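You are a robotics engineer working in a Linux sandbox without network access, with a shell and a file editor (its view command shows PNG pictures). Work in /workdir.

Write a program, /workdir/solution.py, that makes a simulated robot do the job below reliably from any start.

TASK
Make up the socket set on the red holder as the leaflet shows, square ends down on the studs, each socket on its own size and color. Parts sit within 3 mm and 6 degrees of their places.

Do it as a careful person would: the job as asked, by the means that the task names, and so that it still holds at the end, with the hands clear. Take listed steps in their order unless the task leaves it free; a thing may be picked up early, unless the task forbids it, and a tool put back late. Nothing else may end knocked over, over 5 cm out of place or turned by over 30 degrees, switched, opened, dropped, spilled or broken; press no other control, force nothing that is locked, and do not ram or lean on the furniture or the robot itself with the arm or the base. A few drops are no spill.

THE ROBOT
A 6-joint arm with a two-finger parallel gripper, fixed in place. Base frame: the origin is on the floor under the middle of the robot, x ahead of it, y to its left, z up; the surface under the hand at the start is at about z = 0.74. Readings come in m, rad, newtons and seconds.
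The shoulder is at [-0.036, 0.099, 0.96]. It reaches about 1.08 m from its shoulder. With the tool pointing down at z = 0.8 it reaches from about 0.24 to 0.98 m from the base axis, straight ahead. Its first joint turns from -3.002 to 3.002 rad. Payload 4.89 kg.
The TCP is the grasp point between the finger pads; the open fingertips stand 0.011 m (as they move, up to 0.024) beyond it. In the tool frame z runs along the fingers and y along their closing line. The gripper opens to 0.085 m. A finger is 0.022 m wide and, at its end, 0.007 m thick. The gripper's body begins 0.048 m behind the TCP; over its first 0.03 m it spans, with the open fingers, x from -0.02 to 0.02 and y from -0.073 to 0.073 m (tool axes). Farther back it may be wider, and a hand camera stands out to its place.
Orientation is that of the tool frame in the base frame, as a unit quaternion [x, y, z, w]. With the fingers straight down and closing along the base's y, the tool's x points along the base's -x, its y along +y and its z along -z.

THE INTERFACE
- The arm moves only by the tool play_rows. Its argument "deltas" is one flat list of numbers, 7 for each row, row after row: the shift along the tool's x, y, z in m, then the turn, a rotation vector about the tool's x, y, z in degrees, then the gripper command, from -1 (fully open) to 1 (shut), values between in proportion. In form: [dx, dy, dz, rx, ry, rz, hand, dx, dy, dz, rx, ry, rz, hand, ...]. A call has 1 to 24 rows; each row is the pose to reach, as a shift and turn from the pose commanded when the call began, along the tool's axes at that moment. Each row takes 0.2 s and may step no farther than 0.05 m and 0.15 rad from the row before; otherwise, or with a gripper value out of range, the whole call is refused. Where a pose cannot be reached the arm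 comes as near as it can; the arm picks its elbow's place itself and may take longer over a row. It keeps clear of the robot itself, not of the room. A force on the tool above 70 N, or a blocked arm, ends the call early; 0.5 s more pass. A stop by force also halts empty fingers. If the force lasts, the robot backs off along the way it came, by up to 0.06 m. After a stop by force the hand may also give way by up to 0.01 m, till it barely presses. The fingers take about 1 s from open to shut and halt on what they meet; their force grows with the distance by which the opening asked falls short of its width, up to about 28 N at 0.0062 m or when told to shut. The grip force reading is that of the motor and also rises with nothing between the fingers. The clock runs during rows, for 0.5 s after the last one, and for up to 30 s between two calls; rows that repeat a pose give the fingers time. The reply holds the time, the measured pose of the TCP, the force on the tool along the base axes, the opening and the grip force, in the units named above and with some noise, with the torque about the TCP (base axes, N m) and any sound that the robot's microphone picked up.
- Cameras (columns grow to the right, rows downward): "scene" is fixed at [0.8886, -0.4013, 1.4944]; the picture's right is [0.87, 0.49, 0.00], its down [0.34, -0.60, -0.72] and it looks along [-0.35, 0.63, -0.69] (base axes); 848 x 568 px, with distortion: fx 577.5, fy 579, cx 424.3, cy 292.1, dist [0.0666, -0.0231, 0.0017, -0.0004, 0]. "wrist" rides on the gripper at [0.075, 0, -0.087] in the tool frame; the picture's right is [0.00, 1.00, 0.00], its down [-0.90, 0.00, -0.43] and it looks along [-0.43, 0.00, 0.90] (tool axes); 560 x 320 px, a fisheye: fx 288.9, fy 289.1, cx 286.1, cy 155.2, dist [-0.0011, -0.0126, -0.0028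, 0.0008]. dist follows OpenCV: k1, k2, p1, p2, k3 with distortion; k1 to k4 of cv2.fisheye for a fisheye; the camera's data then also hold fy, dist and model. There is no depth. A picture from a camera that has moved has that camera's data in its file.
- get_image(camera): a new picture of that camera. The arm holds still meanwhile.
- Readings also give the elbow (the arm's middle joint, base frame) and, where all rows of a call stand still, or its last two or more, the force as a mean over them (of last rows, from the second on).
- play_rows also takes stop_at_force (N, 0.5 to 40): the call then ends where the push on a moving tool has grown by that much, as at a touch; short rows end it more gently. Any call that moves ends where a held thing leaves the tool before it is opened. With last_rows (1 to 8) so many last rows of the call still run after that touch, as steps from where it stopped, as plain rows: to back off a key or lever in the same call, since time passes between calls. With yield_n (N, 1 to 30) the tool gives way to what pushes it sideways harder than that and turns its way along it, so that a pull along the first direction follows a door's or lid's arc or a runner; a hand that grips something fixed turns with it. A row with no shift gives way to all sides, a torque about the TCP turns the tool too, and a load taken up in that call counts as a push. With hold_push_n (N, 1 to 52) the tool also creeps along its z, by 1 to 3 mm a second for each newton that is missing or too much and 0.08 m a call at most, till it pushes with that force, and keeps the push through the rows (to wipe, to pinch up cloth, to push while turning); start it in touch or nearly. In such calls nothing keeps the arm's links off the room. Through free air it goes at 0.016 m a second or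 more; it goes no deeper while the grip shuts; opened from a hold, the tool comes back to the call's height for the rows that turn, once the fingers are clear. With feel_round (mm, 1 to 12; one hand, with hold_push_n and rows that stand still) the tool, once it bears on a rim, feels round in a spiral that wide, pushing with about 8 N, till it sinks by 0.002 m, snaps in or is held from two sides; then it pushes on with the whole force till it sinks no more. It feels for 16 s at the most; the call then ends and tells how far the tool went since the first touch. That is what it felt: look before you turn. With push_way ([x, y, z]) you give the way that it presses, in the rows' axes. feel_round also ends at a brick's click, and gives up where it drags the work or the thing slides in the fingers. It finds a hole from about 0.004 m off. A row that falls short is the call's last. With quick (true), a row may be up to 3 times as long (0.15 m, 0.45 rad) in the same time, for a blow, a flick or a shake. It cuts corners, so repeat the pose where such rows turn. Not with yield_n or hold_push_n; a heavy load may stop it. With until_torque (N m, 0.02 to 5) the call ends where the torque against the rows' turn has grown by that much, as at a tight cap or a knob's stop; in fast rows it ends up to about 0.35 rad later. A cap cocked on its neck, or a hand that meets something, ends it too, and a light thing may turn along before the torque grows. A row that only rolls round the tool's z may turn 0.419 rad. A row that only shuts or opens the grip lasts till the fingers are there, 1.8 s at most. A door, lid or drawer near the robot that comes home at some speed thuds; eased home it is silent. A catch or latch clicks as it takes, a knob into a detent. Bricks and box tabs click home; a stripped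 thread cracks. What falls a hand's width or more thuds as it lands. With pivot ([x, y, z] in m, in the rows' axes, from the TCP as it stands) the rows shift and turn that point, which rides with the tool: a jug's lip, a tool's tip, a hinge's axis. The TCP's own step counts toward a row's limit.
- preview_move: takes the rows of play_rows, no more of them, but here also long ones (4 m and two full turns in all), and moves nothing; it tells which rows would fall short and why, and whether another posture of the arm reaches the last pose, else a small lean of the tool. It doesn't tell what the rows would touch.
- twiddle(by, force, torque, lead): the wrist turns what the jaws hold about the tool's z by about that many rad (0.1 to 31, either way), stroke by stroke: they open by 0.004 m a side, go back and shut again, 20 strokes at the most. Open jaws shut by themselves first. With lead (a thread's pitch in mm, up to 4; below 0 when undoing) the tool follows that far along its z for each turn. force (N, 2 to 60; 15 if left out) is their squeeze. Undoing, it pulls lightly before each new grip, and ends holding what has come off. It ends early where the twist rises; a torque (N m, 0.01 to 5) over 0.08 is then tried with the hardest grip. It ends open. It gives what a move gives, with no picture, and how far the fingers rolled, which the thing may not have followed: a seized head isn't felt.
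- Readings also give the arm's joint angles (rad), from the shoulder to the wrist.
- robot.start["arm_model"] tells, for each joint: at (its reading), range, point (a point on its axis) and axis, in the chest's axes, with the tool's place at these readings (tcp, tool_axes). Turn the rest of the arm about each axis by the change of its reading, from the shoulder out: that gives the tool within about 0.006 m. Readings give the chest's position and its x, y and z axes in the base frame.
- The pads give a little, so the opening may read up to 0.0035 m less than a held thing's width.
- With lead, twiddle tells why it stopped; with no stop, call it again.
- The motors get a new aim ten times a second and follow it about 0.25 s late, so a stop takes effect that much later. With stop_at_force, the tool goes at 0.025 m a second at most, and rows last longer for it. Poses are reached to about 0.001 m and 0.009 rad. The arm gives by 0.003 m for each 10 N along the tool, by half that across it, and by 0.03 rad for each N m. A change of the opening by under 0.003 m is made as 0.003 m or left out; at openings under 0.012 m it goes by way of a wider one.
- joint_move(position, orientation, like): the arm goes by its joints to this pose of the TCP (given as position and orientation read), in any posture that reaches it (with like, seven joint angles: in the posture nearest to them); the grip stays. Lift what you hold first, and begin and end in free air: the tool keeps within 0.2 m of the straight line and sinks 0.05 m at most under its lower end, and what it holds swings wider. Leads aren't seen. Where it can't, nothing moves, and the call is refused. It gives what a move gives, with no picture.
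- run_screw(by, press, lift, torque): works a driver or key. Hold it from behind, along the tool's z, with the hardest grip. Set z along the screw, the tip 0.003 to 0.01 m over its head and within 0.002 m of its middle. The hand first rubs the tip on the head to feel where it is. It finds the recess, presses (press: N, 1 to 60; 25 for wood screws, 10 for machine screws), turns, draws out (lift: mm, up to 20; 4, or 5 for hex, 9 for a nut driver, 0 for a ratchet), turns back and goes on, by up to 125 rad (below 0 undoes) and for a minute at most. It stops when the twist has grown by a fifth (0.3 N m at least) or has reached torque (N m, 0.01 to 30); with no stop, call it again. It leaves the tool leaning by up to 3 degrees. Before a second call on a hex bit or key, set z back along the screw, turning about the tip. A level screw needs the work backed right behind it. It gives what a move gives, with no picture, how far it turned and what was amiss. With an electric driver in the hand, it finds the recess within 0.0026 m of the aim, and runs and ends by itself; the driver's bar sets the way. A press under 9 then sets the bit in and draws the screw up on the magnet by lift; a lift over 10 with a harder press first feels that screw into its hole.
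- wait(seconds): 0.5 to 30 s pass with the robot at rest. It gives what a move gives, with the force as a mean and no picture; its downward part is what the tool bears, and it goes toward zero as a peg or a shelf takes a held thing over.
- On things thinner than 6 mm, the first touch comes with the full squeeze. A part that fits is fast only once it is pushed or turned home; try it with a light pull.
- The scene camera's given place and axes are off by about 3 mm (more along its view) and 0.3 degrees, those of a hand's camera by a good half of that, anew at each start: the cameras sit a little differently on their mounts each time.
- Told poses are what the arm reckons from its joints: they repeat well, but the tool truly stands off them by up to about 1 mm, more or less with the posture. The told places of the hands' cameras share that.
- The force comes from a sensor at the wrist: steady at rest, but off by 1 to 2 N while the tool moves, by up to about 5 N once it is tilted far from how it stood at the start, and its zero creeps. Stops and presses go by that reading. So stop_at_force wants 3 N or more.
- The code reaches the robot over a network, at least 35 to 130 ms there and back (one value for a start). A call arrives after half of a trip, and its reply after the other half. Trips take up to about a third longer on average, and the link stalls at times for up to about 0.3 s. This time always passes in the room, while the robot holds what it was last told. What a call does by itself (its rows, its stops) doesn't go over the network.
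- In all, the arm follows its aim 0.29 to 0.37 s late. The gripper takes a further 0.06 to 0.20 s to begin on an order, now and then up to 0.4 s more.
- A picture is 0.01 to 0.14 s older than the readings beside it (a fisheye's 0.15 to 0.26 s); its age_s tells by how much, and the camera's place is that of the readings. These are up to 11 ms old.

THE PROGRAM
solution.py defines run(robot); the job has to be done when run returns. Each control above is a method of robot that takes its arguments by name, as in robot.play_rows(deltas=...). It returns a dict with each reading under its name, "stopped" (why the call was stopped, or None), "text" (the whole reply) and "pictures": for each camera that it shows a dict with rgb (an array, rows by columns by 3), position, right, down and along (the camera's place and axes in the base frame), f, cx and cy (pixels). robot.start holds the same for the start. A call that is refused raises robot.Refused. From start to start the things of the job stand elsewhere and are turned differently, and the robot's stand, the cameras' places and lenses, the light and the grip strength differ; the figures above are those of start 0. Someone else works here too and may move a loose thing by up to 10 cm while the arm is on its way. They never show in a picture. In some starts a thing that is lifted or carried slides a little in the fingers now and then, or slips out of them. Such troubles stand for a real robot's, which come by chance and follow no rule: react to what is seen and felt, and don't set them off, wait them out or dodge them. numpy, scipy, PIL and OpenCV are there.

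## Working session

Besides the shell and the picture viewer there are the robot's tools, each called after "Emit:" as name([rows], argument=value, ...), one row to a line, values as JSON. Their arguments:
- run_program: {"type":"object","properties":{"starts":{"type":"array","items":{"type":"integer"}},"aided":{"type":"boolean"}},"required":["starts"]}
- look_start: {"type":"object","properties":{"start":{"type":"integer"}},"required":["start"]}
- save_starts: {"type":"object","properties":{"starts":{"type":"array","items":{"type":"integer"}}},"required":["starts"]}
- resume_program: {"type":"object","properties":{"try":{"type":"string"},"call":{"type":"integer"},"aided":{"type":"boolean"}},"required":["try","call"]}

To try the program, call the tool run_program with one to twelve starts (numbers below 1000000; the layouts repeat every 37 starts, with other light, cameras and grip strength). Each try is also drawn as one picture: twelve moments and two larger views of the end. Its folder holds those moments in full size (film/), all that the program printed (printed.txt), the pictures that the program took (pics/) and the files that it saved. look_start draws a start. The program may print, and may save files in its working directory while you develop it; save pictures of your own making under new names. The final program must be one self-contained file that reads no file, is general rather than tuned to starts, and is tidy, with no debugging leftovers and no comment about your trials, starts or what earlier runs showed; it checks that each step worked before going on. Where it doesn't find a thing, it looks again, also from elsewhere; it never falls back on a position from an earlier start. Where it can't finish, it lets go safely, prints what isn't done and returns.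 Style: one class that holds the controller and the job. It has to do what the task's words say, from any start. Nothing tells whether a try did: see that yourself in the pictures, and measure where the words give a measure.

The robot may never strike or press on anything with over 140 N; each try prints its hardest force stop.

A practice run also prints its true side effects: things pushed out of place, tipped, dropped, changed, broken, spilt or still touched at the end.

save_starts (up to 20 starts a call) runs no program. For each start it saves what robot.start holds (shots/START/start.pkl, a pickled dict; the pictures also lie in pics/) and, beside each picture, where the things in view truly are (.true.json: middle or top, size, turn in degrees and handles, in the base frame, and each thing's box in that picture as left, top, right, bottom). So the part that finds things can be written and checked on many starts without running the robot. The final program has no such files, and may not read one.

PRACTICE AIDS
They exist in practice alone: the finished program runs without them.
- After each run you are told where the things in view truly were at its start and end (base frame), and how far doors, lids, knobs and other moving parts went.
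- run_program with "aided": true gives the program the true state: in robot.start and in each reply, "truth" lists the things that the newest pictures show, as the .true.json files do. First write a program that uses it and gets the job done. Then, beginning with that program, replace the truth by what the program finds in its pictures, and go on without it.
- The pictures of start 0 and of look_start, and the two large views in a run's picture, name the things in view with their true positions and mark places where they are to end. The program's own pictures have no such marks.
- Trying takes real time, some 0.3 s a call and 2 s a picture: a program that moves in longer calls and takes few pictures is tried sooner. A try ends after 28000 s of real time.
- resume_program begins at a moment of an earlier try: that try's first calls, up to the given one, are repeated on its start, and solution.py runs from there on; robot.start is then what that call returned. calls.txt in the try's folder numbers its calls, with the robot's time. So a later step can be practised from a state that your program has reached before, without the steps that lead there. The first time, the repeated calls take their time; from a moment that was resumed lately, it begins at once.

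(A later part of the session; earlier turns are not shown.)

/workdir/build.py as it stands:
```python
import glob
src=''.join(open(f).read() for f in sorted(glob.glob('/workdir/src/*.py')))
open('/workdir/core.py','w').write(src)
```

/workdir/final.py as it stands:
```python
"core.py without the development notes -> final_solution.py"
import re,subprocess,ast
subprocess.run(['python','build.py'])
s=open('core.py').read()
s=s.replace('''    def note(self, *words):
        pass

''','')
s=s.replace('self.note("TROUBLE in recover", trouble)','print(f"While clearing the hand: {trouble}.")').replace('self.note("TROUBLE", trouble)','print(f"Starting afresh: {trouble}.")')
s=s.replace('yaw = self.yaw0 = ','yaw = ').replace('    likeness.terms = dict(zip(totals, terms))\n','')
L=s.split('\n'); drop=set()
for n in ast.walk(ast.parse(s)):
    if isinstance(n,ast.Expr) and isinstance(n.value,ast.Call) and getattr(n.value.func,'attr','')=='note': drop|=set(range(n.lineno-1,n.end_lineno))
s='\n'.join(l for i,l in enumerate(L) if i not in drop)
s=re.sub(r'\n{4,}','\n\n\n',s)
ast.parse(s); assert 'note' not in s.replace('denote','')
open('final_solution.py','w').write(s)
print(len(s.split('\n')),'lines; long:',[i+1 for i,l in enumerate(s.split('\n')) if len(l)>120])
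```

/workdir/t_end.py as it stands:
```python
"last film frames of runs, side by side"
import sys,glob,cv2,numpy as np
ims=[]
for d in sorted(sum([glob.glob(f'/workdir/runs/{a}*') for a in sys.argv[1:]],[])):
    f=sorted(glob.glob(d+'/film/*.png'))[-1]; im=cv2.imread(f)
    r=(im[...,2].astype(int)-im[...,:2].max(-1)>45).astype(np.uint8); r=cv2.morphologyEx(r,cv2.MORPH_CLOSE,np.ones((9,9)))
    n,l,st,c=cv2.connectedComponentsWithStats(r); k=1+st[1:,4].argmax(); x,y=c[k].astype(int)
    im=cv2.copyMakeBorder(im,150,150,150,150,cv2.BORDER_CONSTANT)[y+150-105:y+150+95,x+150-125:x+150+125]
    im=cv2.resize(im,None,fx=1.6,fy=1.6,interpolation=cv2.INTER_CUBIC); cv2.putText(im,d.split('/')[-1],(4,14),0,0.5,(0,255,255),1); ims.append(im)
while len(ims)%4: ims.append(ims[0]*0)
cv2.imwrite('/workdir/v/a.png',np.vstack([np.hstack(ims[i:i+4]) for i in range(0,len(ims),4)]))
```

Emit:
run_program(starts=[63,64,65,66,67,68,69,70,71,72], aided=true)

```text
start 63: the program ran to its end; ended at 1316 s after 495 calls; force stops 0; side effects: none; picture: runs/039_start63/film.png
truly, at the start (base frame, m): socket holder middle [0.723, 0.343, 0.759], turned -54.0 degrees; red banded socket middle [0.483, 0.484, 0.759], turned 18.0 degrees; red banded deep socket middle [0.687, 0.112, 0.779], turned 178.0 degrees; orange banded socket middle [0.975, 0.175, 0.759], turned -24.0 degrees; orange banded deep socket middle [0.901, -0.031, 0.779], turned 156.0 degrees; yellow banded socket middle [0.612, 0.625, 0.759], turned -169.0 degrees; yellow banded deep socket middle [0.628, 0.097, 0.779], turned -57.0 degrees; green banded socket middle [0.283, 0.52, 0.759], turned 107.0 degrees; green banded deep socket middle [0.51, 0.587, 0.779], turned 90.0 degrees;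 blue banded socket middle [0.867, 0.122, 0.759], turned -72.0 degrees; blue banded deep socket middle [0.453, 0.56, 0.779], turned -122.0 degrees; purple banded socket middle [0.966, 0.24, 0.759], turned -100.0 degrees; purple banded deep socket middle [0.564, 0.552, 0.779], turned -70.0 degrees; white banded socket middle [0.96, 0.091, 0.759], turned -71.0 degrees; white banded deep socket middle [0.408, 0.506, 0.779], turned 169.0 degrees; square drive adapter middle [0.454, 0.42, 0.759], turned 63.0 degrees
truly, at the end (base frame, m): socket holder middle [0.723, 0.343, 0.759], turned -54.0 degrees; red banded socket middle [0.628, 0.461, 0.771], turned -51.0 degrees; red banded deep socket middle [0.686, 0.503, 0.791], turned -141.0 degrees; orange banded socket middle [0.65, 0.431, 0.771], turned -141.0 degrees; orange banded deep socket middle [0.708, 0.473, 0.791], turned 129.0 degrees; yellow banded socket middle [0.673, 0.399, 0.771], turned -141.0 degrees; yellow banded deep socket middle [0.731, 0.441, 0.791], turned -51.0 degrees; green banded socket middle [0.697, 0.366, 0.771], turned 129.0 degrees; green banded deep socket middle [0.755, 0.408, 0.791], turned 39.0 degrees; blue banded socket middle [0.722, 0.331, 0.771], turned -52.0 degrees; blue banded deep socket middle [0.78, 0.373, 0.791], turned -51.0 degrees; purple banded socket middle [0.749, 0.293, 0.771], turned -142.0 degrees; purple banded deep socket middle [0.807, 0.335, 0.791], turned -53.0 degrees; white banded socket middle [0.778, 0.253, 0.771], turned -52.0 degrees; white banded deep socket middle [0.837, 0.295, 0.791], turned 129.0 degrees; square drive adapter middle [0.809, 0.21, 0.771], turned 39.0 degrees
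The socket set is made up.
calls 495 pics 95 sim 1316 real 1905
[283 p50 756s] TROUBLE the yellow short socket slipped out of the fingers
[450 p80 1170s] TROUBLE the ratchet slipped out of the fingers

start 64: the program ran to its end; ended at 1760 s after 666 calls; force stops 0; side effects: none; picture: runs/039_start64/film.png
truly, at the start (base frame, m): socket holder middle [0.76, 0.211, 0.759], turned -42.0 degrees; red banded socket middle [0.42, 0.259, 0.759], turned 61.0 degrees; red banded deep socket middle [0.734, -0.056, 0.779], turned -173.0 degrees; orange banded socket middle [0.926, -0.036, 0.759], turned -10.0 degrees; orange banded deep socket middle [0.908, 0.012, 0.779], turned 31.0 degrees; yellow banded socket middle [0.56, 0.36, 0.759], turned 143.0 degrees; yellow banded deep socket middle [1.104, 0.03, 0.779], turned 36.0 degrees; green banded socket middle [0.517, 0.248, 0.759], turned 51.0 degrees; green banded deep socket middle [0.477, 0.427, 0.779], turned -9.0 degrees; blue banded socket middle [0.837, -0.141, 0.759], turned 88.0 degrees; blue banded deep socket middle [0.312, 0.371, 0.779], turned -62.0 degrees; purple banded socket middle [0.969, 0.051, 0.759], turned -160.0 degrees; purple banded deep socket middle [0.849, 0.325, 0.779], turned 133.0 degrees; white banded socket middle [0.634, 0.013, 0.759], turned -102.0 degrees; white banded deep socket middle [0.505, 0.546, 0.779], turned -142.0 degrees; square drive adapter middle [0.577, 0.071, 0.759], turned 34.0 degrees
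truly, at the end (base frame, m): socket holder middle [0.76, 0.211, 0.759], turned -42.0 degrees; red banded socket middle [0.642, 0.307, 0.771], turned 51.0 degrees; red banded deep socket middle [0.69, 0.36, 0.791], turned -129.0 degrees; orange banded socket middle [0.67, 0.281, 0.771], turned -39.0 degrees; orange banded deep socket middle [0.718, 0.335, 0.791], turned 51.0 degrees; yellow banded socket middle [0.699, 0.255, 0.771], turned -129.0 degrees; yellow banded deep socket middle [0.747, 0.309, 0.791], turned 51.0 degrees; green banded socket middle [0.73, 0.228, 0.771], turned 141.0 degrees; green banded deep socket middle [0.778, 0.282, 0.791], turned 51.0 degrees; blue banded socket middle [0.762, 0.199, 0.771], turned 51.0 degrees; blue banded deep socket middle [0.81, 0.253, 0.791], turned -39.0 degrees; purple banded socket middle [0.796, 0.168, 0.771], turned 141.0 degrees; purple banded deep socket middle [0.844, 0.222, 0.791], turned 141.0 degrees; white banded socket middle [0.834, 0.135, 0.771], turned -129.0 degrees; white banded deep socket middle [0.882, 0.189, 0.791], turned -129.0 degrees; square drive adapter middle [0.873, 0.1, 0.771], turned -39.0 degrees
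The socket set is made up.
calls 666 pics 154 sim 1760 real 2449
[36 p14 121s] TROUBLE the red deep socket slipped out of the fingers
[293 p57 760s] TROUBLE the green short socket slipped out of the fingers
[392 p100 1073s] TROUBLE the green short socket slipped out of the fingers
[457 p113 1252s] TROUBLE the yellow short socket slipped out of the fingers
[565 p133 1527s] TROUBLE the fingers shut to 0.0 mm on the adapter

start 65: the program ran to its end; ended at 1409 s after 545 calls; force stops 0; side effects: none; picture: runs/039_start65/film.png
truly, at the start (base frame, m): socket holder middle [0.737, 0.127, 0.759], turned -44.0 degrees; red banded socket middle [0.47, 0.309, 0.759], turned -67.0 degrees; red banded deep socket middle [0.755, -0.161, 0.779], turned 91.0 degrees; orange banded socket middle [0.582, -0.014, 0.759], turned 59.0 degrees; orange banded deep socket middle [1.023, -0.027, 0.779], turned 72.0 degrees; yellow banded socket middle [0.554, 0.503, 0.759], turned -164.0 degrees; yellow banded deep socket middle [0.773, -0.099, 0.779], turned 61.0 degrees; green banded socket middle [0.699, 0.515, 0.759], turned 49.0 degrees; green banded deep socket middle [0.437, 0.214, 0.779], turned -94.0 degrees; blue banded socket middle [1.075, 0.12, 0.759], turned 60.0 degrees; blue banded deep socket middle [0.49, 0.256, 0.779], turned 118.0 degrees; purple banded socket middle [0.85, -0.092, 0.759], turned 132.0 degrees; purple banded deep socket middle [0.66, 0.379, 0.779], turned -115.0 degrees; white banded socket middle [0.924, -0.06, 0.759], turned -115.0 degrees; white banded deep socket middle [0.435, 0.419, 0.779], turned -39.0 degrees; square drive adapter middle [0.407, 0.315, 0.759], turned 74.0 degrees
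truly, at the end (base frame, m): socket holder middle [0.738, 0.127, 0.759], turned -44.0 degrees; red banded socket middle [0.623, 0.228, 0.771], turned -41.0 degrees; red banded deep socket middle [0.673, 0.279, 0.791], turned 49.0 degrees; orange banded socket middle [0.65, 0.201, 0.771], turned 49.0 degrees; orange banded deep socket middle [0.7, 0.253, 0.791], turned -133.0 degrees; yellow banded socket middle [0.678, 0.174, 0.771], turned 139.0 degrees; yellow banded deep socket middle [0.728, 0.226, 0.791], turned 139.0 degrees; green banded socket middle [0.708, 0.145, 0.771], turned 48.0 degrees; green banded deep socket middle [0.758, 0.197, 0.791], turned -41.0 degrees; blue banded socket middle [0.739, 0.115, 0.771], turned 139.0 degrees; blue banded deep socket middle [0.789, 0.167, 0.791], turned 139.0 degrees; purple banded socket middle [0.772, 0.083, 0.771], turned 139.0 degrees; purple banded deep socket middle [0.822, 0.135, 0.791], turned -41.0 degrees; white banded socket middle [0.808, 0.048, 0.771], turned -131.0 degrees; white banded deep socket middle [0.858, 0.1, 0.791], turned -41.0 degrees; square drive adapter middle [0.845, 0.012, 0.771], turned 49.0 degrees
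The socket set is made up.
calls 545 pics 113 sim 1409 real 1906
[35 p14 120s] TROUBLE the red deep socket slipped out of the fingers
[196 p42 523s] TROUBLE the white deep socket slipped out of the fingers
[307 p64 804s] TROUBLE the blue short socket slipped out of the fingers
[351 p75 930s] TROUBLE the green short socket slipped out of the fingers

start 66: the program ran to its end; ended at 1998 s after 740 calls; force stops 0; side effects: none; picture: runs/039_start66/film.png
truly, at the start (base frame, m): socket holder middle [0.679, 0.407, 0.759], turned 133.0 degrees; red banded socket middle [0.374, 0.632, 0.759], turned -131.0 degrees; red banded deep socket middle [0.854, 0.056, 0.779], turned -75.0 degrees; orange banded socket middle [0.904, 0.425, 0.759], turned 102.0 degrees; orange banded deep socket middle [0.812, 0.191, 0.779], turned -158.0 degrees; yellow banded socket middle [0.469, 0.56, 0.759], turned 112.0 degrees; yellow banded deep socket middle [0.661, 0.13, 0.779], turned -33.0 degrees; green banded socket middle [0.387, 0.553, 0.759], turned 28.0 degrees; green banded deep socket middle [0.435, 0.501, 0.779], turned -162.0 degrees; blue banded socket middle [0.975, 0.137, 0.759], turned 46.0 degrees; blue banded deep socket middle [0.686, 0.635, 0.779], turned -145.0 degrees; purple banded socket middle [0.89, 0.276, 0.759], turned -167.0 degrees; purple banded deep socket middle [0.582, 0.64, 0.779], turned -15.0 degrees; white banded socket middle [0.997, 0.269, 0.759], turned 28.0 degrees; white banded deep socket middle [0.446, 0.412, 0.779], turned 30.0 degrees; square drive adapter middle [0.331, 0.455, 0.759], turned 96.0 degrees
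truly, at the end (base frame, m): socket holder middle [0.679, 0.407, 0.759], turned 133.0 degrees; red banded socket middle [0.789, 0.302, 0.771], turned -134.0 degrees; red banded deep socket middle [0.736, 0.253, 0.791], turned -44.0 degrees; orange banded socket middle [0.763, 0.33, 0.771], turned 136.0 degrees; orange banded deep socket middle [0.711, 0.28, 0.791], turned -134.0 degrees; yellow banded socket middle [0.736, 0.358, 0.771], turned 46.0 degrees; yellow banded deep socket middle [0.684, 0.309, 0.791], turned -44.0 degrees; green banded socket middle [0.708, 0.388, 0.771], turned -134.0 degrees; green banded deep socket middle [0.656, 0.339, 0.791], turned -134.0 degrees; blue banded socket middle [0.678, 0.42, 0.771], turned -134.0 degrees; blue banded deep socket middle [0.626, 0.37, 0.791], turned -134.0 degrees; purple banded socket middle [0.647, 0.453, 0.771], turned 136.0 degrees; purple banded deep socket middle [0.594, 0.404, 0.791], turned 136.0 degrees; white banded socket middle [0.613, 0.49, 0.771], turned -44.0 degrees; white banded deep socket middle [0.56, 0.44, 0.791], turned 46.0 degrees; square drive adapter middle [0.577, 0.528, 0.771], turned 46.0 degrees
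The socket set is made up.
calls 740 pics 159 sim 1998 real 2489
[53 p17 169s] TROUBLE the orange deep socket slipped out of the fingers
[114 p31 320s] TROUBLE the green deep socket slipped out of the fingers
[203 p49 558s] TROUBLE the purple deep socket slipped out of the fingers
[358 p77 974s] TROUBLE the green short socket slipped out of the fingers
[396 p87 1088s] TROUBLE the green short socket slipped out of the fingers
[435 p97 1208s] TROUBLE the yellow short socket slipped out of the fingers
[485 p109 1354s] TROUBLE the yellow short socket slipped out

start 67: the program ran to its end; ended at 1500 s after 573 calls; force stops 0; side effects: none; picture: runs/039_start67/film.png
truly, at the start (base frame, m): socket holder middle [0.45, 0.425, 0.759], turned -46.0 degrees; red banded socket middle [0.108, 0.686, 0.759], turned -146.0 degrees; red banded deep socket middle [0.631, 0.183, 0.779], turned -105.0 degrees; orange banded socket middle [0.8, 0.259, 0.759], turned 18.0 degrees; orange banded deep socket middle [0.808, 0.411, 0.779], turned -169.0 degrees; yellow banded socket middle [0.205, 0.541, 0.759], turned 172.0 degrees; yellow banded deep socket middle [0.752, 0.368, 0.779], turned 92.0 degrees; green banded socket middle [0.284, 0.687, 0.759], turned -20.0 degrees; green banded deep socket middle [0.237, 0.719, 0.779], turned -146.0 degrees; blue banded socket middle [0.71, 0.227, 0.759], turned 84.0 degrees; blue banded deep socket middle [0.226, 0.627, 0.779], turned 89.0 degrees; purple banded socket middle [0.667, 0.066, 0.759], turned 25.0 degrees; purple banded deep socket middle [0.117, 0.614, 0.779], turned -168.0 degrees; white banded socket middle [0.653, 0.268, 0.759], turned 33.0 degrees; white banded deep socket middle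 [0.256, 0.798, 0.779], turned -20.0 degrees; square drive adapter middle [0.262, 0.307, 0.759], turned -50.0 degrees
truly, at the end (base frame, m): socket holder middle [0.45, 0.425, 0.759], turned -46.0 degrees; red banded socket middle [0.339, 0.529, 0.771], turned 137.0 degrees; red banded deep socket middle [0.391, 0.579, 0.791], turned -133.0 degrees; orange banded socket middle [0.365, 0.502, 0.771], turned -44.0 degrees; orange banded deep socket middle [0.417, 0.552, 0.791], turned -134.0 degrees; yellow banded socket middle [0.393, 0.474, 0.771], turned 137.0 degrees; yellow banded deep socket middle [0.444, 0.524, 0.791], turned 47.0 degrees; green banded socket middle [0.421, 0.444, 0.771], turned -43.0 degrees; green banded deep socket middle [0.473, 0.494, 0.791], turned 137.0 degrees; blue banded socket middle [0.451, 0.413, 0.771], turned 137.0 degrees; blue banded deep socket middle [0.503, 0.463, 0.791], turned 47.0 degrees; purple banded socket middle [0.483, 0.38, 0.771], turned 47.0 degrees; purple banded deep socket middle [0.535, 0.43, 0.791], turned 137.0 degrees; white banded socket middle [0.518, 0.344, 0.771], turned -43.0 degrees; white banded deep socket middle [0.57, 0.394, 0.791], turned -44.0 degrees; square drive adapter middle [0.554, 0.306, 0.771], turned -43.0 degrees
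The socket set is made up.
calls 573 pics 115 sim 1500 real 2036
[75 p20 225s] TROUBLE the yellow deep socket slipped out of the fingers
[150 p36 423s] TROUBLE the blue deep socket slipped out of the fingers
[356 p71 958s] TROUBLE the orange short socket slipped out of the fingers
[449 p90 1200s] TROUBLE the adapter slipped out of the fingers

start 68: the program ran to its end; ended at 1261 s after 491 calls; force stops 0; side effects: none; picture: runs/039_start68/film.png
truly, at the start (base frame, m): socket holder middle [0.627, 0.345, 0.759], turned -46.0 degrees; red banded socket middle [0.363, 0.483, 0.759], turned -158.0 degrees; red banded deep socket middle [0.897, 0.167, 0.779], turned 110.0 degrees; orange banded socket middle [0.881, 0.024, 0.759], turned 54.0 degrees; orange banded deep socket middle [0.985, 0.166, 0.779], turned 156.0 degrees; yellow banded socket middle [0.379, 0.363, 0.759], turned -79.0 degrees; yellow banded deep socket middle [0.805, 0.066, 0.779], turned 131.0 degrees; green banded socket middle [0.418, 0.496, 0.759], turned 55.0 degrees; green banded deep socket middle [0.479, 0.649, 0.779], turned 134.0 degrees; blue banded socket middle [0.74, 0.439, 0.759], turned 73.0 degrees; blue banded deep socket middle [0.253, 0.472, 0.779], turned 11.0 degrees; purple banded socket middle [0.754, 0.123, 0.759], turned -44.0 degrees; purple banded deep socket middle [0.323, 0.383, 0.779], turned -152.0 degrees; white banded socket middle [0.823, 0.193, 0.759], turned 143.0 degrees; white banded deep socket middle [0.543, 0.611, 0.779], turned 148.0 degrees; square drive adapter middle [0.313, 0.503, 0.759], turned 115.0 degrees
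truly, at the end (base frame, m): socket holder middle [0.627, 0.345, 0.759], turned -46.0 degrees; red banded socket middle [0.516, 0.448, 0.771], turned 134.0 degrees; red banded deep socket middle [0.567, 0.499, 0.791], turned 137.0 degrees; orange banded socket middle [0.542, 0.421, 0.771], turned 47.0 degrees; orange banded deep socket middle [0.593, 0.472, 0.791], turned -133.0 degrees; yellow banded socket middle [0.569, 0.393, 0.771], turned -43.0 degrees; yellow banded deep socket middle [0.621, 0.444, 0.791], turned 137.0 degrees; green banded socket middle [0.598, 0.364, 0.771], turned 46.0 degrees; green banded deep socket middle [0.649, 0.414, 0.791], turned 137.0 degrees; blue banded socket middle [0.628, 0.333, 0.771], turned 137.0 degrees; blue banded deep socket middle [0.68, 0.383, 0.791], turned -44.0 degrees; purple banded socket middle [0.66, 0.3, 0.771], turned -43.0 degrees; purple banded deep socket middle [0.712, 0.35, 0.791], turned -133.0 degrees; white banded socket middle [0.695, 0.264, 0.771], turned 47.0 degrees; white banded deep socket middle [0.747, 0.314, 0.791], turned 137.0 degrees; square drive adapter middle [0.732, 0.226, 0.771], turned 137.0 degrees
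The socket set is made up.
calls 491 pics 96 sim 1261 real 1692
[76 p20 229s] TROUBLE the yellow deep socket slipped out of the fingers
[119 p31 342s] TROUBLE the green deep socket slipped out of the fingers
[385 p72 1029s] TROUBLE the red short socket slipped out of the fingers

start 69: the program ran to its end; ended at 1953 s after 713 calls; force stops 0; side effects: none; picture: runs/039_start69/film.png
truly, at the start (base frame, m): socket holder middle [0.739, 0.213, 0.759], turned -47.0 degrees; red banded socket middle [0.357, 0.319, 0.759], turned 16.0 degrees; red banded deep socket middle [0.942, -0.096, 0.779], turned -148.0 degrees; orange banded socket middle [0.656, 0.003, 0.759], turned -125.0 degrees; orange banded deep socket middle [0.929, 0.071, 0.779], turned 112.0 degrees; yellow banded socket middle [0.768, 0.395, 0.759], turned 38.0 degrees; yellow banded deep socket middle [0.772, -0.086, 0.779], turned 19.0 degrees; green banded socket middle [0.516, 0.332, 0.759], turned -56.0 degrees; green banded deep socket middle [0.378, 0.484, 0.779], turned 139.0 degrees; blue banded socket middle [0.621, 0.037, 0.759], turned -133.0 degrees; blue banded deep socket middle [0.421, 0.303, 0.779], turned -167.0 degrees; purple banded socket middle [1.047, 0.192, 0.759], turned 37.0 degrees; purple banded deep socket middle [0.285, 0.445, 0.779], turned -149.0 degrees; white banded socket middle [0.883, -0.027, 0.759], turned -94.0 degrees; white banded deep socket middle [0.511, 0.504, 0.779], turned 80.0 degrees; square drive adapter middle [0.402, 0.358, 0.759], turned -125.0 degrees
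truly, at the end (base frame, m): socket holder middle [0.739, 0.213, 0.759], turned -47.0 degrees; red banded socket middle [0.63, 0.319, 0.771], turned 45.0 degrees; red banded deep socket middle [0.683, 0.368, 0.791], turned -135.0 degrees; orange banded socket middle [0.656, 0.291, 0.771], turned 135.0 degrees; orange banded deep socket middle [0.709, 0.34, 0.791], turned 135.0 degrees; yellow banded socket middle [0.682, 0.262, 0.771], turned 45.0 degrees; yellow banded deep socket middle [0.735, 0.311, 0.791], turned 45.0 degrees; green banded socket middle [0.71, 0.232, 0.771], turned -135.0 degrees; green banded deep socket middle [0.763, 0.281, 0.791], turned 135.0 degrees; blue banded socket middle [0.739, 0.2, 0.771], turned 135.0 degrees; blue banded deep socket middle [0.792, 0.249, 0.791], turned -45.0 degrees; purple banded socket middle [0.77, 0.166, 0.771], turned 45.0 degrees; purple banded deep socket middle [0.824, 0.215, 0.791], turned -136.0 degrees; white banded socket middle [0.804, 0.129, 0.771], turned -136.0 degrees; white banded deep socket middle [0.857, 0.178, 0.791], turned 44.0 degrees; square drive adapter middle [0.84, 0.091, 0.771], turned -135.0 degrees
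The socket set is made up.
calls 713 pics 180 sim 1953 real 2600
[117 p26 334s] TROUBLE the blue deep socket slipped out of the fingers
[141 p34 406s] TROUBLE the blue deep socket slipped out of the fingers
[302 p63 818s] TROUBLE the purple short socket slipped out of the fingers
[426 p111 1192s] TROUBLE the blue short socket slipped out of the fingers
[501 p136 1415s] TROUBLE the green short socket slipped out of the fingers
[586 p153 1641s] TROUBLE the red short socket slipped out of the fingers

start 70: the program ran to its end; ended at 1881 s after 696 calls; force stops 0; side effects: none; picture: runs/039_start70/film.png
truly, at the start (base frame, m): socket holder middle [0.721, 0.288, 0.759], turned -38.0 degrees; red banded socket middle [0.374, 0.526, 0.759], turned 8.0 degrees; red banded deep socket middle [0.934, -0.101, 0.779], turned 116.0 degrees; orange banded socket middle [0.976, 0.058, 0.759], turned 88.0 degrees; orange banded deep socket middle [0.698, 0.016, 0.779], turned -139.0 degrees; yellow banded socket middle [0.273, 0.439, 0.759], turned -180.0 degrees; yellow banded deep socket middle [0.845, -0.06, 0.779], turned -149.0 degrees; green banded socket middle [0.419, 0.277, 0.759], turned -43.0 degrees; green banded deep socket middle [0.409, 0.583, 0.779], turned 31.0 degrees; blue banded socket middle [0.951, 0.182, 0.759], turned -141.0 degrees; blue banded deep socket middle [0.458, 0.507, 0.779], turned 137.0 degrees; purple banded socket middle [0.86, 0.064, 0.759], turned -46.0 degrees; purple banded deep socket middle [0.584, 0.501, 0.779], turned 70.0 degrees; white banded socket middle [1.034, 0.263, 0.759], turned 128.0 degrees; white banded deep socket middle [0.535, 0.617, 0.779], turned -178.0 degrees; square drive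 adapter middle [0.517, 0.455, 0.759], turned -76.0 degrees
truly, at the end (base frame, m): socket holder middle [0.721, 0.288, 0.759], turned -38.0 degrees; red banded socket middle [0.595, 0.374, 0.771], turned -35.0 degrees; red banded deep socket middle [0.639, 0.431, 0.791], turned 143.0 degrees; orange banded socket middle [0.625, 0.351, 0.771], turned 145.0 degrees; orange banded deep socket middle [0.669, 0.408, 0.791], turned -125.0 degrees; yellow banded socket middle [0.656, 0.327, 0.771], turned 145.0 degrees; yellow banded deep socket middle [0.7, 0.384, 0.791], turned -125.0 degrees; green banded socket middle [0.689, 0.302, 0.771], turned -35.0 degrees; green banded deep socket middle [0.733, 0.359, 0.791], turned 55.0 degrees; blue banded socket middle [0.723, 0.276, 0.771], turned 145.0 degrees; blue banded deep socket middle [0.767, 0.333, 0.791], turned 145.0 degrees; purple banded socket middle [0.76, 0.248, 0.771], turned -35.0 degrees; purple banded deep socket middle [0.804, 0.305, 0.791], turned 145.0 degrees; white banded socket middle [0.8, 0.217, 0.771], turned 145.0 degrees; white banded deep socket middle [0.843, 0.274, 0.791], turned -126.0 degrees; square drive adapter middle [0.841, 0.185, 0.771], turned -125.0 degrees
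The socket set is made up.
calls 696 pics 156 sim 1881 real 2481
[36 p14 121s] TROUBLE the red deep socket slipped out of the fingers
[138 p34 380s] TROUBLE the blue deep socket slipped out of the fingers
[343 p68 890s] TROUBLE the yellow short socket slipped out of the fingers
[405 p81 1060s] TROUBLE the orange short socket slipped out of the fingers
[456 p92 1202s] TROUBLE the red short socket slipped out of the fingers
[474 p100 1254s] TROUBLE the red short socket is no longer where it was
[497 p108 1321s] TROUBLE the red short socket slipped out of the fi

start 71: the program ran to its end; ended at 1493 s after 570 calls; force stops 0; side effects: none; picture: runs/039_start71/film.png
truly, at the start (base frame, m): socket holder middle [0.633, 0.199, 0.759], turned -49.0 degrees; red banded socket middle [0.421, 0.11, 0.759], turned 135.0 degrees; red banded deep socket middle [0.775, -0.136, 0.779], turned 99.0 degrees; orange banded socket middle [0.992, -0.131, 0.759], turned -103.0 degrees; orange banded deep socket middle [0.735, -0.177, 0.779], turned 28.0 degrees; yellow banded socket middle [0.277, 0.251, 0.759], turned 149.0 degrees; yellow banded deep socket middle [0.925, 0.007, 0.779], turned 177.0 degrees; green banded socket middle [0.226, 0.354, 0.759], turned 53.0 degrees; green banded deep socket middle [0.404, 0.297, 0.779], turned 107.0 degrees; blue banded socket middle [0.937, 0.102, 0.759], turned 35.0 degrees; blue banded deep socket middle [0.373, 0.209, 0.779], turned 64.0 degrees; purple banded socket middle [0.854, 0.081, 0.759], turned 151.0 degrees; purple banded deep socket middle [0.394, 0.37, 0.779], turned -104.0 degrees; white banded socket middle [0.877, -0.093, 0.759], turned -165.0 degrees; white banded deep socket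 middle [0.342, 0.316, 0.779], turned 38.0 degrees; square drive adapter middle [0.505, 0.468, 0.759], turned 173.0 degrees
truly, at the end (base frame, m): socket holder middle [0.633, 0.199, 0.759], turned -49.0 degrees; red banded socket middle [0.528, 0.309, 0.771], turned -137.0 degrees; red banded deep socket middle [0.582, 0.356, 0.791], turned 133.0 degrees; orange banded socket middle [0.552, 0.28, 0.771], turned -137.0 degrees; orange banded deep socket middle [0.607, 0.327, 0.791], turned 133.0 degrees; yellow banded socket middle [0.578, 0.251, 0.771], turned -137.0 degrees; yellow banded deep socket middle [0.633, 0.298, 0.791], turned 133.0 degrees; green banded socket middle [0.605, 0.22, 0.771], turned 43.0 degrees; green banded deep socket middle [0.659, 0.266, 0.791], turned 133.0 degrees; blue banded socket middle [0.633, 0.187, 0.771], turned 43.0 degrees; blue banded deep socket middle [0.687, 0.234, 0.791], turned 133.0 degrees; purple banded socket middle [0.663, 0.152, 0.771], turned -137.0 degrees; purple banded deep socket middle [0.718, 0.198, 0.791], turned -47.0 degrees; white banded socket middle [0.695, 0.114, 0.771], turned 133.0 degrees; white banded deep socket middle [0.75, 0.16, 0.791], turned 43.0 degrees; square drive adapter middle [0.73, 0.074, 0.771], turned 133.0 degrees
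The socket set is made up.
calls 570 pics 119 sim 1493 real 1985
[57 p17 176s] TROUBLE the orange deep socket slipped out of the fingers
[146 p34 402s] TROUBLE the blue deep socket slipped out of the fingers
[255 p57 676s] TROUBLE the purple short socket slipped out of the fingers
[292 p67 782s] TROUBLE the purple short socket slipped out of the fingers
[507 p101 1334s] TROUBLE the extension slipped out of the fingers

start 72: the program ran to its end; ended at 1198 s after 484 calls; force stops 0; side effects: none; picture: runs/039_start72/film.png
truly, at the start (base frame, m): socket holder middle [0.725, 0.315, 0.759], turned -45.0 degrees; red banded socket middle [0.899, 0.354, 0.759], turned -175.0 degrees; red banded deep socket middle [0.703, 0.045, 0.779], turned 86.0 degrees; orange banded socket middle [1.021, 0.209, 0.759], turned 5.0 degrees; orange banded deep socket middle [0.848, 0.024, 0.779], turned 154.0 degrees; yellow banded socket middle [0.741, 0.489, 0.759], turned 165.0 degrees; yellow banded deep socket middle [1.0, 0.132, 0.779], turned -87.0 degrees; green banded socket middle [0.483, 0.466, 0.759], turned -57.0 degrees; green banded deep socket middle [0.49, 0.234, 0.779], turned 160.0 degrees; blue banded socket middle [0.941, 0.215, 0.759], turned -8.0 degrees; blue banded deep socket middle [0.729, 0.62, 0.779], turned 75.0 degrees; purple banded socket middle [1.041, 0.052, 0.759], turned -89.0 degrees; purple banded deep socket middle [0.467, 0.362, 0.779], turned 143.0 degrees; white banded socket middle [0.947, 0.092, 0.759], turned 153.0 degrees; white banded deep socket middle [0.479, 0.576, 0.779], turned -171.0 degrees; square drive adapter middle [0.634, 0.73, 0.759], turned 76.0 degrees
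truly, at the end (base frame, m): socket holder middle [0.725, 0.315, 0.759], turned -45.0 degrees; red banded socket middle [0.612, 0.416, 0.771], turned -132.0 degrees; red banded deep socket middle [0.663, 0.467, 0.791], turned 48.0 degrees; orange banded socket middle [0.638, 0.39, 0.771], turned -42.0 degrees; orange banded deep socket middle [0.689, 0.441, 0.791], turned 138.0 degrees; yellow banded socket middle [0.666, 0.362, 0.771], turned 138.0 degrees; yellow banded deep socket middle [0.717, 0.413, 0.791], turned -42.0 degrees; green banded socket middle [0.695, 0.333, 0.771], turned -42.0 degrees; green banded deep socket middle [0.746, 0.384, 0.791], turned -132.0 degrees; blue banded socket middle [0.726, 0.302, 0.771], turned 48.0 degrees; blue banded deep socket middle [0.777, 0.353, 0.791], turned 48.0 degrees; purple banded socket middle [0.758, 0.27, 0.771], turned -42.0 degrees; purple banded deep socket middle [0.809, 0.321, 0.791], turned -133.0 degrees; white banded socket middle [0.794, 0.234, 0.771], turned 138.0 degrees; white banded deep socket middle [0.845, 0.285, 0.791], turned -132.0 degrees; square drive adapter middle [0.831, 0.197, 0.771], turned 138.0 degrees
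The socket set is made up.
calls 484 pics 95 sim 1198 real 1661
[77 p20 219s] TROUBLE the yellow deep socket slipped out of the fingers
[232 p49 596s] TROUBLE the fingers shut to 0.0 mm on the purple short socket
[238 p51 605s] TROUBLE the purple short socket is no longer where it was
```

```bash
cd /workdir && ls && python final.py && wc final_solution.py fallback2.py && diff fallback2.py final_solution.py
```

```text
__pycache__
ba.pkl
ba.py
ba2.py
ba3.py
build.py
core.py
data.py
dev.py
devjob.py
e1.py
e2.py
e3.py
e4.py
e5.py
e6.py
e7.py
ed.py
fallback1.py
fallback2.py
final.py
final_solution.py
geo.py
lg.sh
m1.py
m2.py
m3.py
mont.py
ortho.py
pics
runs
shots
side.py
solution.py
src
src_old1
src_old2
src_old3
src_old4
src_old5
src_old6
start0
stub.py
t_ad.py
t_bench.py
t_c2.py
t_carry.py
t_col.py
t_crop.py
t_dbg.py
t_drops.py
t_e.py
t_e2.py
t_e3.py
t_end.py
t_far.py
t_fit.py
t_holder.py
t_lat.py
t_log.py
t_look.py
t_lying.py
t_moved.py
t_over.py
t_p339.py
t_plan.py
t_r.py
t_r2.py
t_reach.py
t_reach2.py
t_rest.py
t_rest2.py
t_room.py
t_rr.py
t_seated.py
t_seek.py
t_show.py
t_slide.py
t_slide2.py
t_survey.py
t_sv.py
t_way.py
t_win.py
t_x.py
v
1964 lines; long: []
  1963  13134 107735 final_solution.py
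  1961  13106 107540 fallback2.py
  3924  26240 215275 total
1561c1561
<         With a skew the grip is a tight and shallow one, for where room is short; it turns the part by that angle.
---
>         With a skew the grip is a tight and shallow one, for where room or reach is short; it turns the part that much.
1564c1564,1565
<         gap, depth = (PICK_GAP, 0.012) if skew is None else (RELEASE_GAP + 0.0135 * abs(skew), 0.008)
---
>         gap, depth, spare = (PICK_GAP, 0.012, 1) if skew is None else (RELEASE_GAP + 0.0135 * abs(skew), 0.008, 0.2)
>         past = part.grip_depth if skew is None or is_lying(part) else 0.003
1580c1581
<             pose = np.r_[point - axes[:, 2] * (tip - part.grip_depth), tool_angles(axes)]
---
>             pose = np.r_[point - axes[:, 2] * (tip - past), tool_angles(axes)]
1583,1584c1584,1585
<             grasps.append(Record(part=part, pose=pose, width=width, gap=gap, foot=(foot - pose[:3]) @ axes,
<                                  turn=axes.T @ turn, upright=tool_angles(turn.T @ axes)))
---
>             grasps.append(Record(part=part, pose=pose, width=width, gap=gap, spare=spare, turn=axes.T @ turn,
>                                  foot=(foot - pose[:3]) @ axes, upright=tool_angles(turn.T @ axes)))
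1594c1595
<     def shaft_clearance(self, poses, hold, gap, least=-1):
---
>     def shaft_clearance(self, poses, hold, gap, least=-1, spare=1.0):
1597c1598
<         rooms = self.clearance(poses, opening, hold.part)
---
>         rooms = self.clearance(poses, opening, hold.part, spare=spare)
1600c1601
<         rooms[rooms >= least] = self.clearance(roomy + way, opening, hold.part).min(-1)
---
>         rooms[rooms >= least] = self.clearance(roomy + way, opening, hold.part, spare=spare).min(-1)
1605c1606,1607
<         return self.shaft_clearance([grasp.pose for grasp in grasps], grasps[0], grasps[0].gap, least) if grasps else []
---
>         poses = [grasp.pose for grasp in grasps]
>         return self.shaft_clearance(poses, grasps[0], grasps[0].gap, least, grasps[0].spare) if grasps else []
1716c1718
<             tilts = [tilt for tilt in span(60, 6 if lying else 12) * DEG
---
>             tilts = [tilt for tilt in span(60, 12 if skew is None and not lying else 6) * DEG
```

```bash
cd /workdir && python t_end.py 039_ && ls -la v/a.png
```

```text
-rw-r--r-- 1 agent agent 1682212 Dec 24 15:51 v/a.png
```

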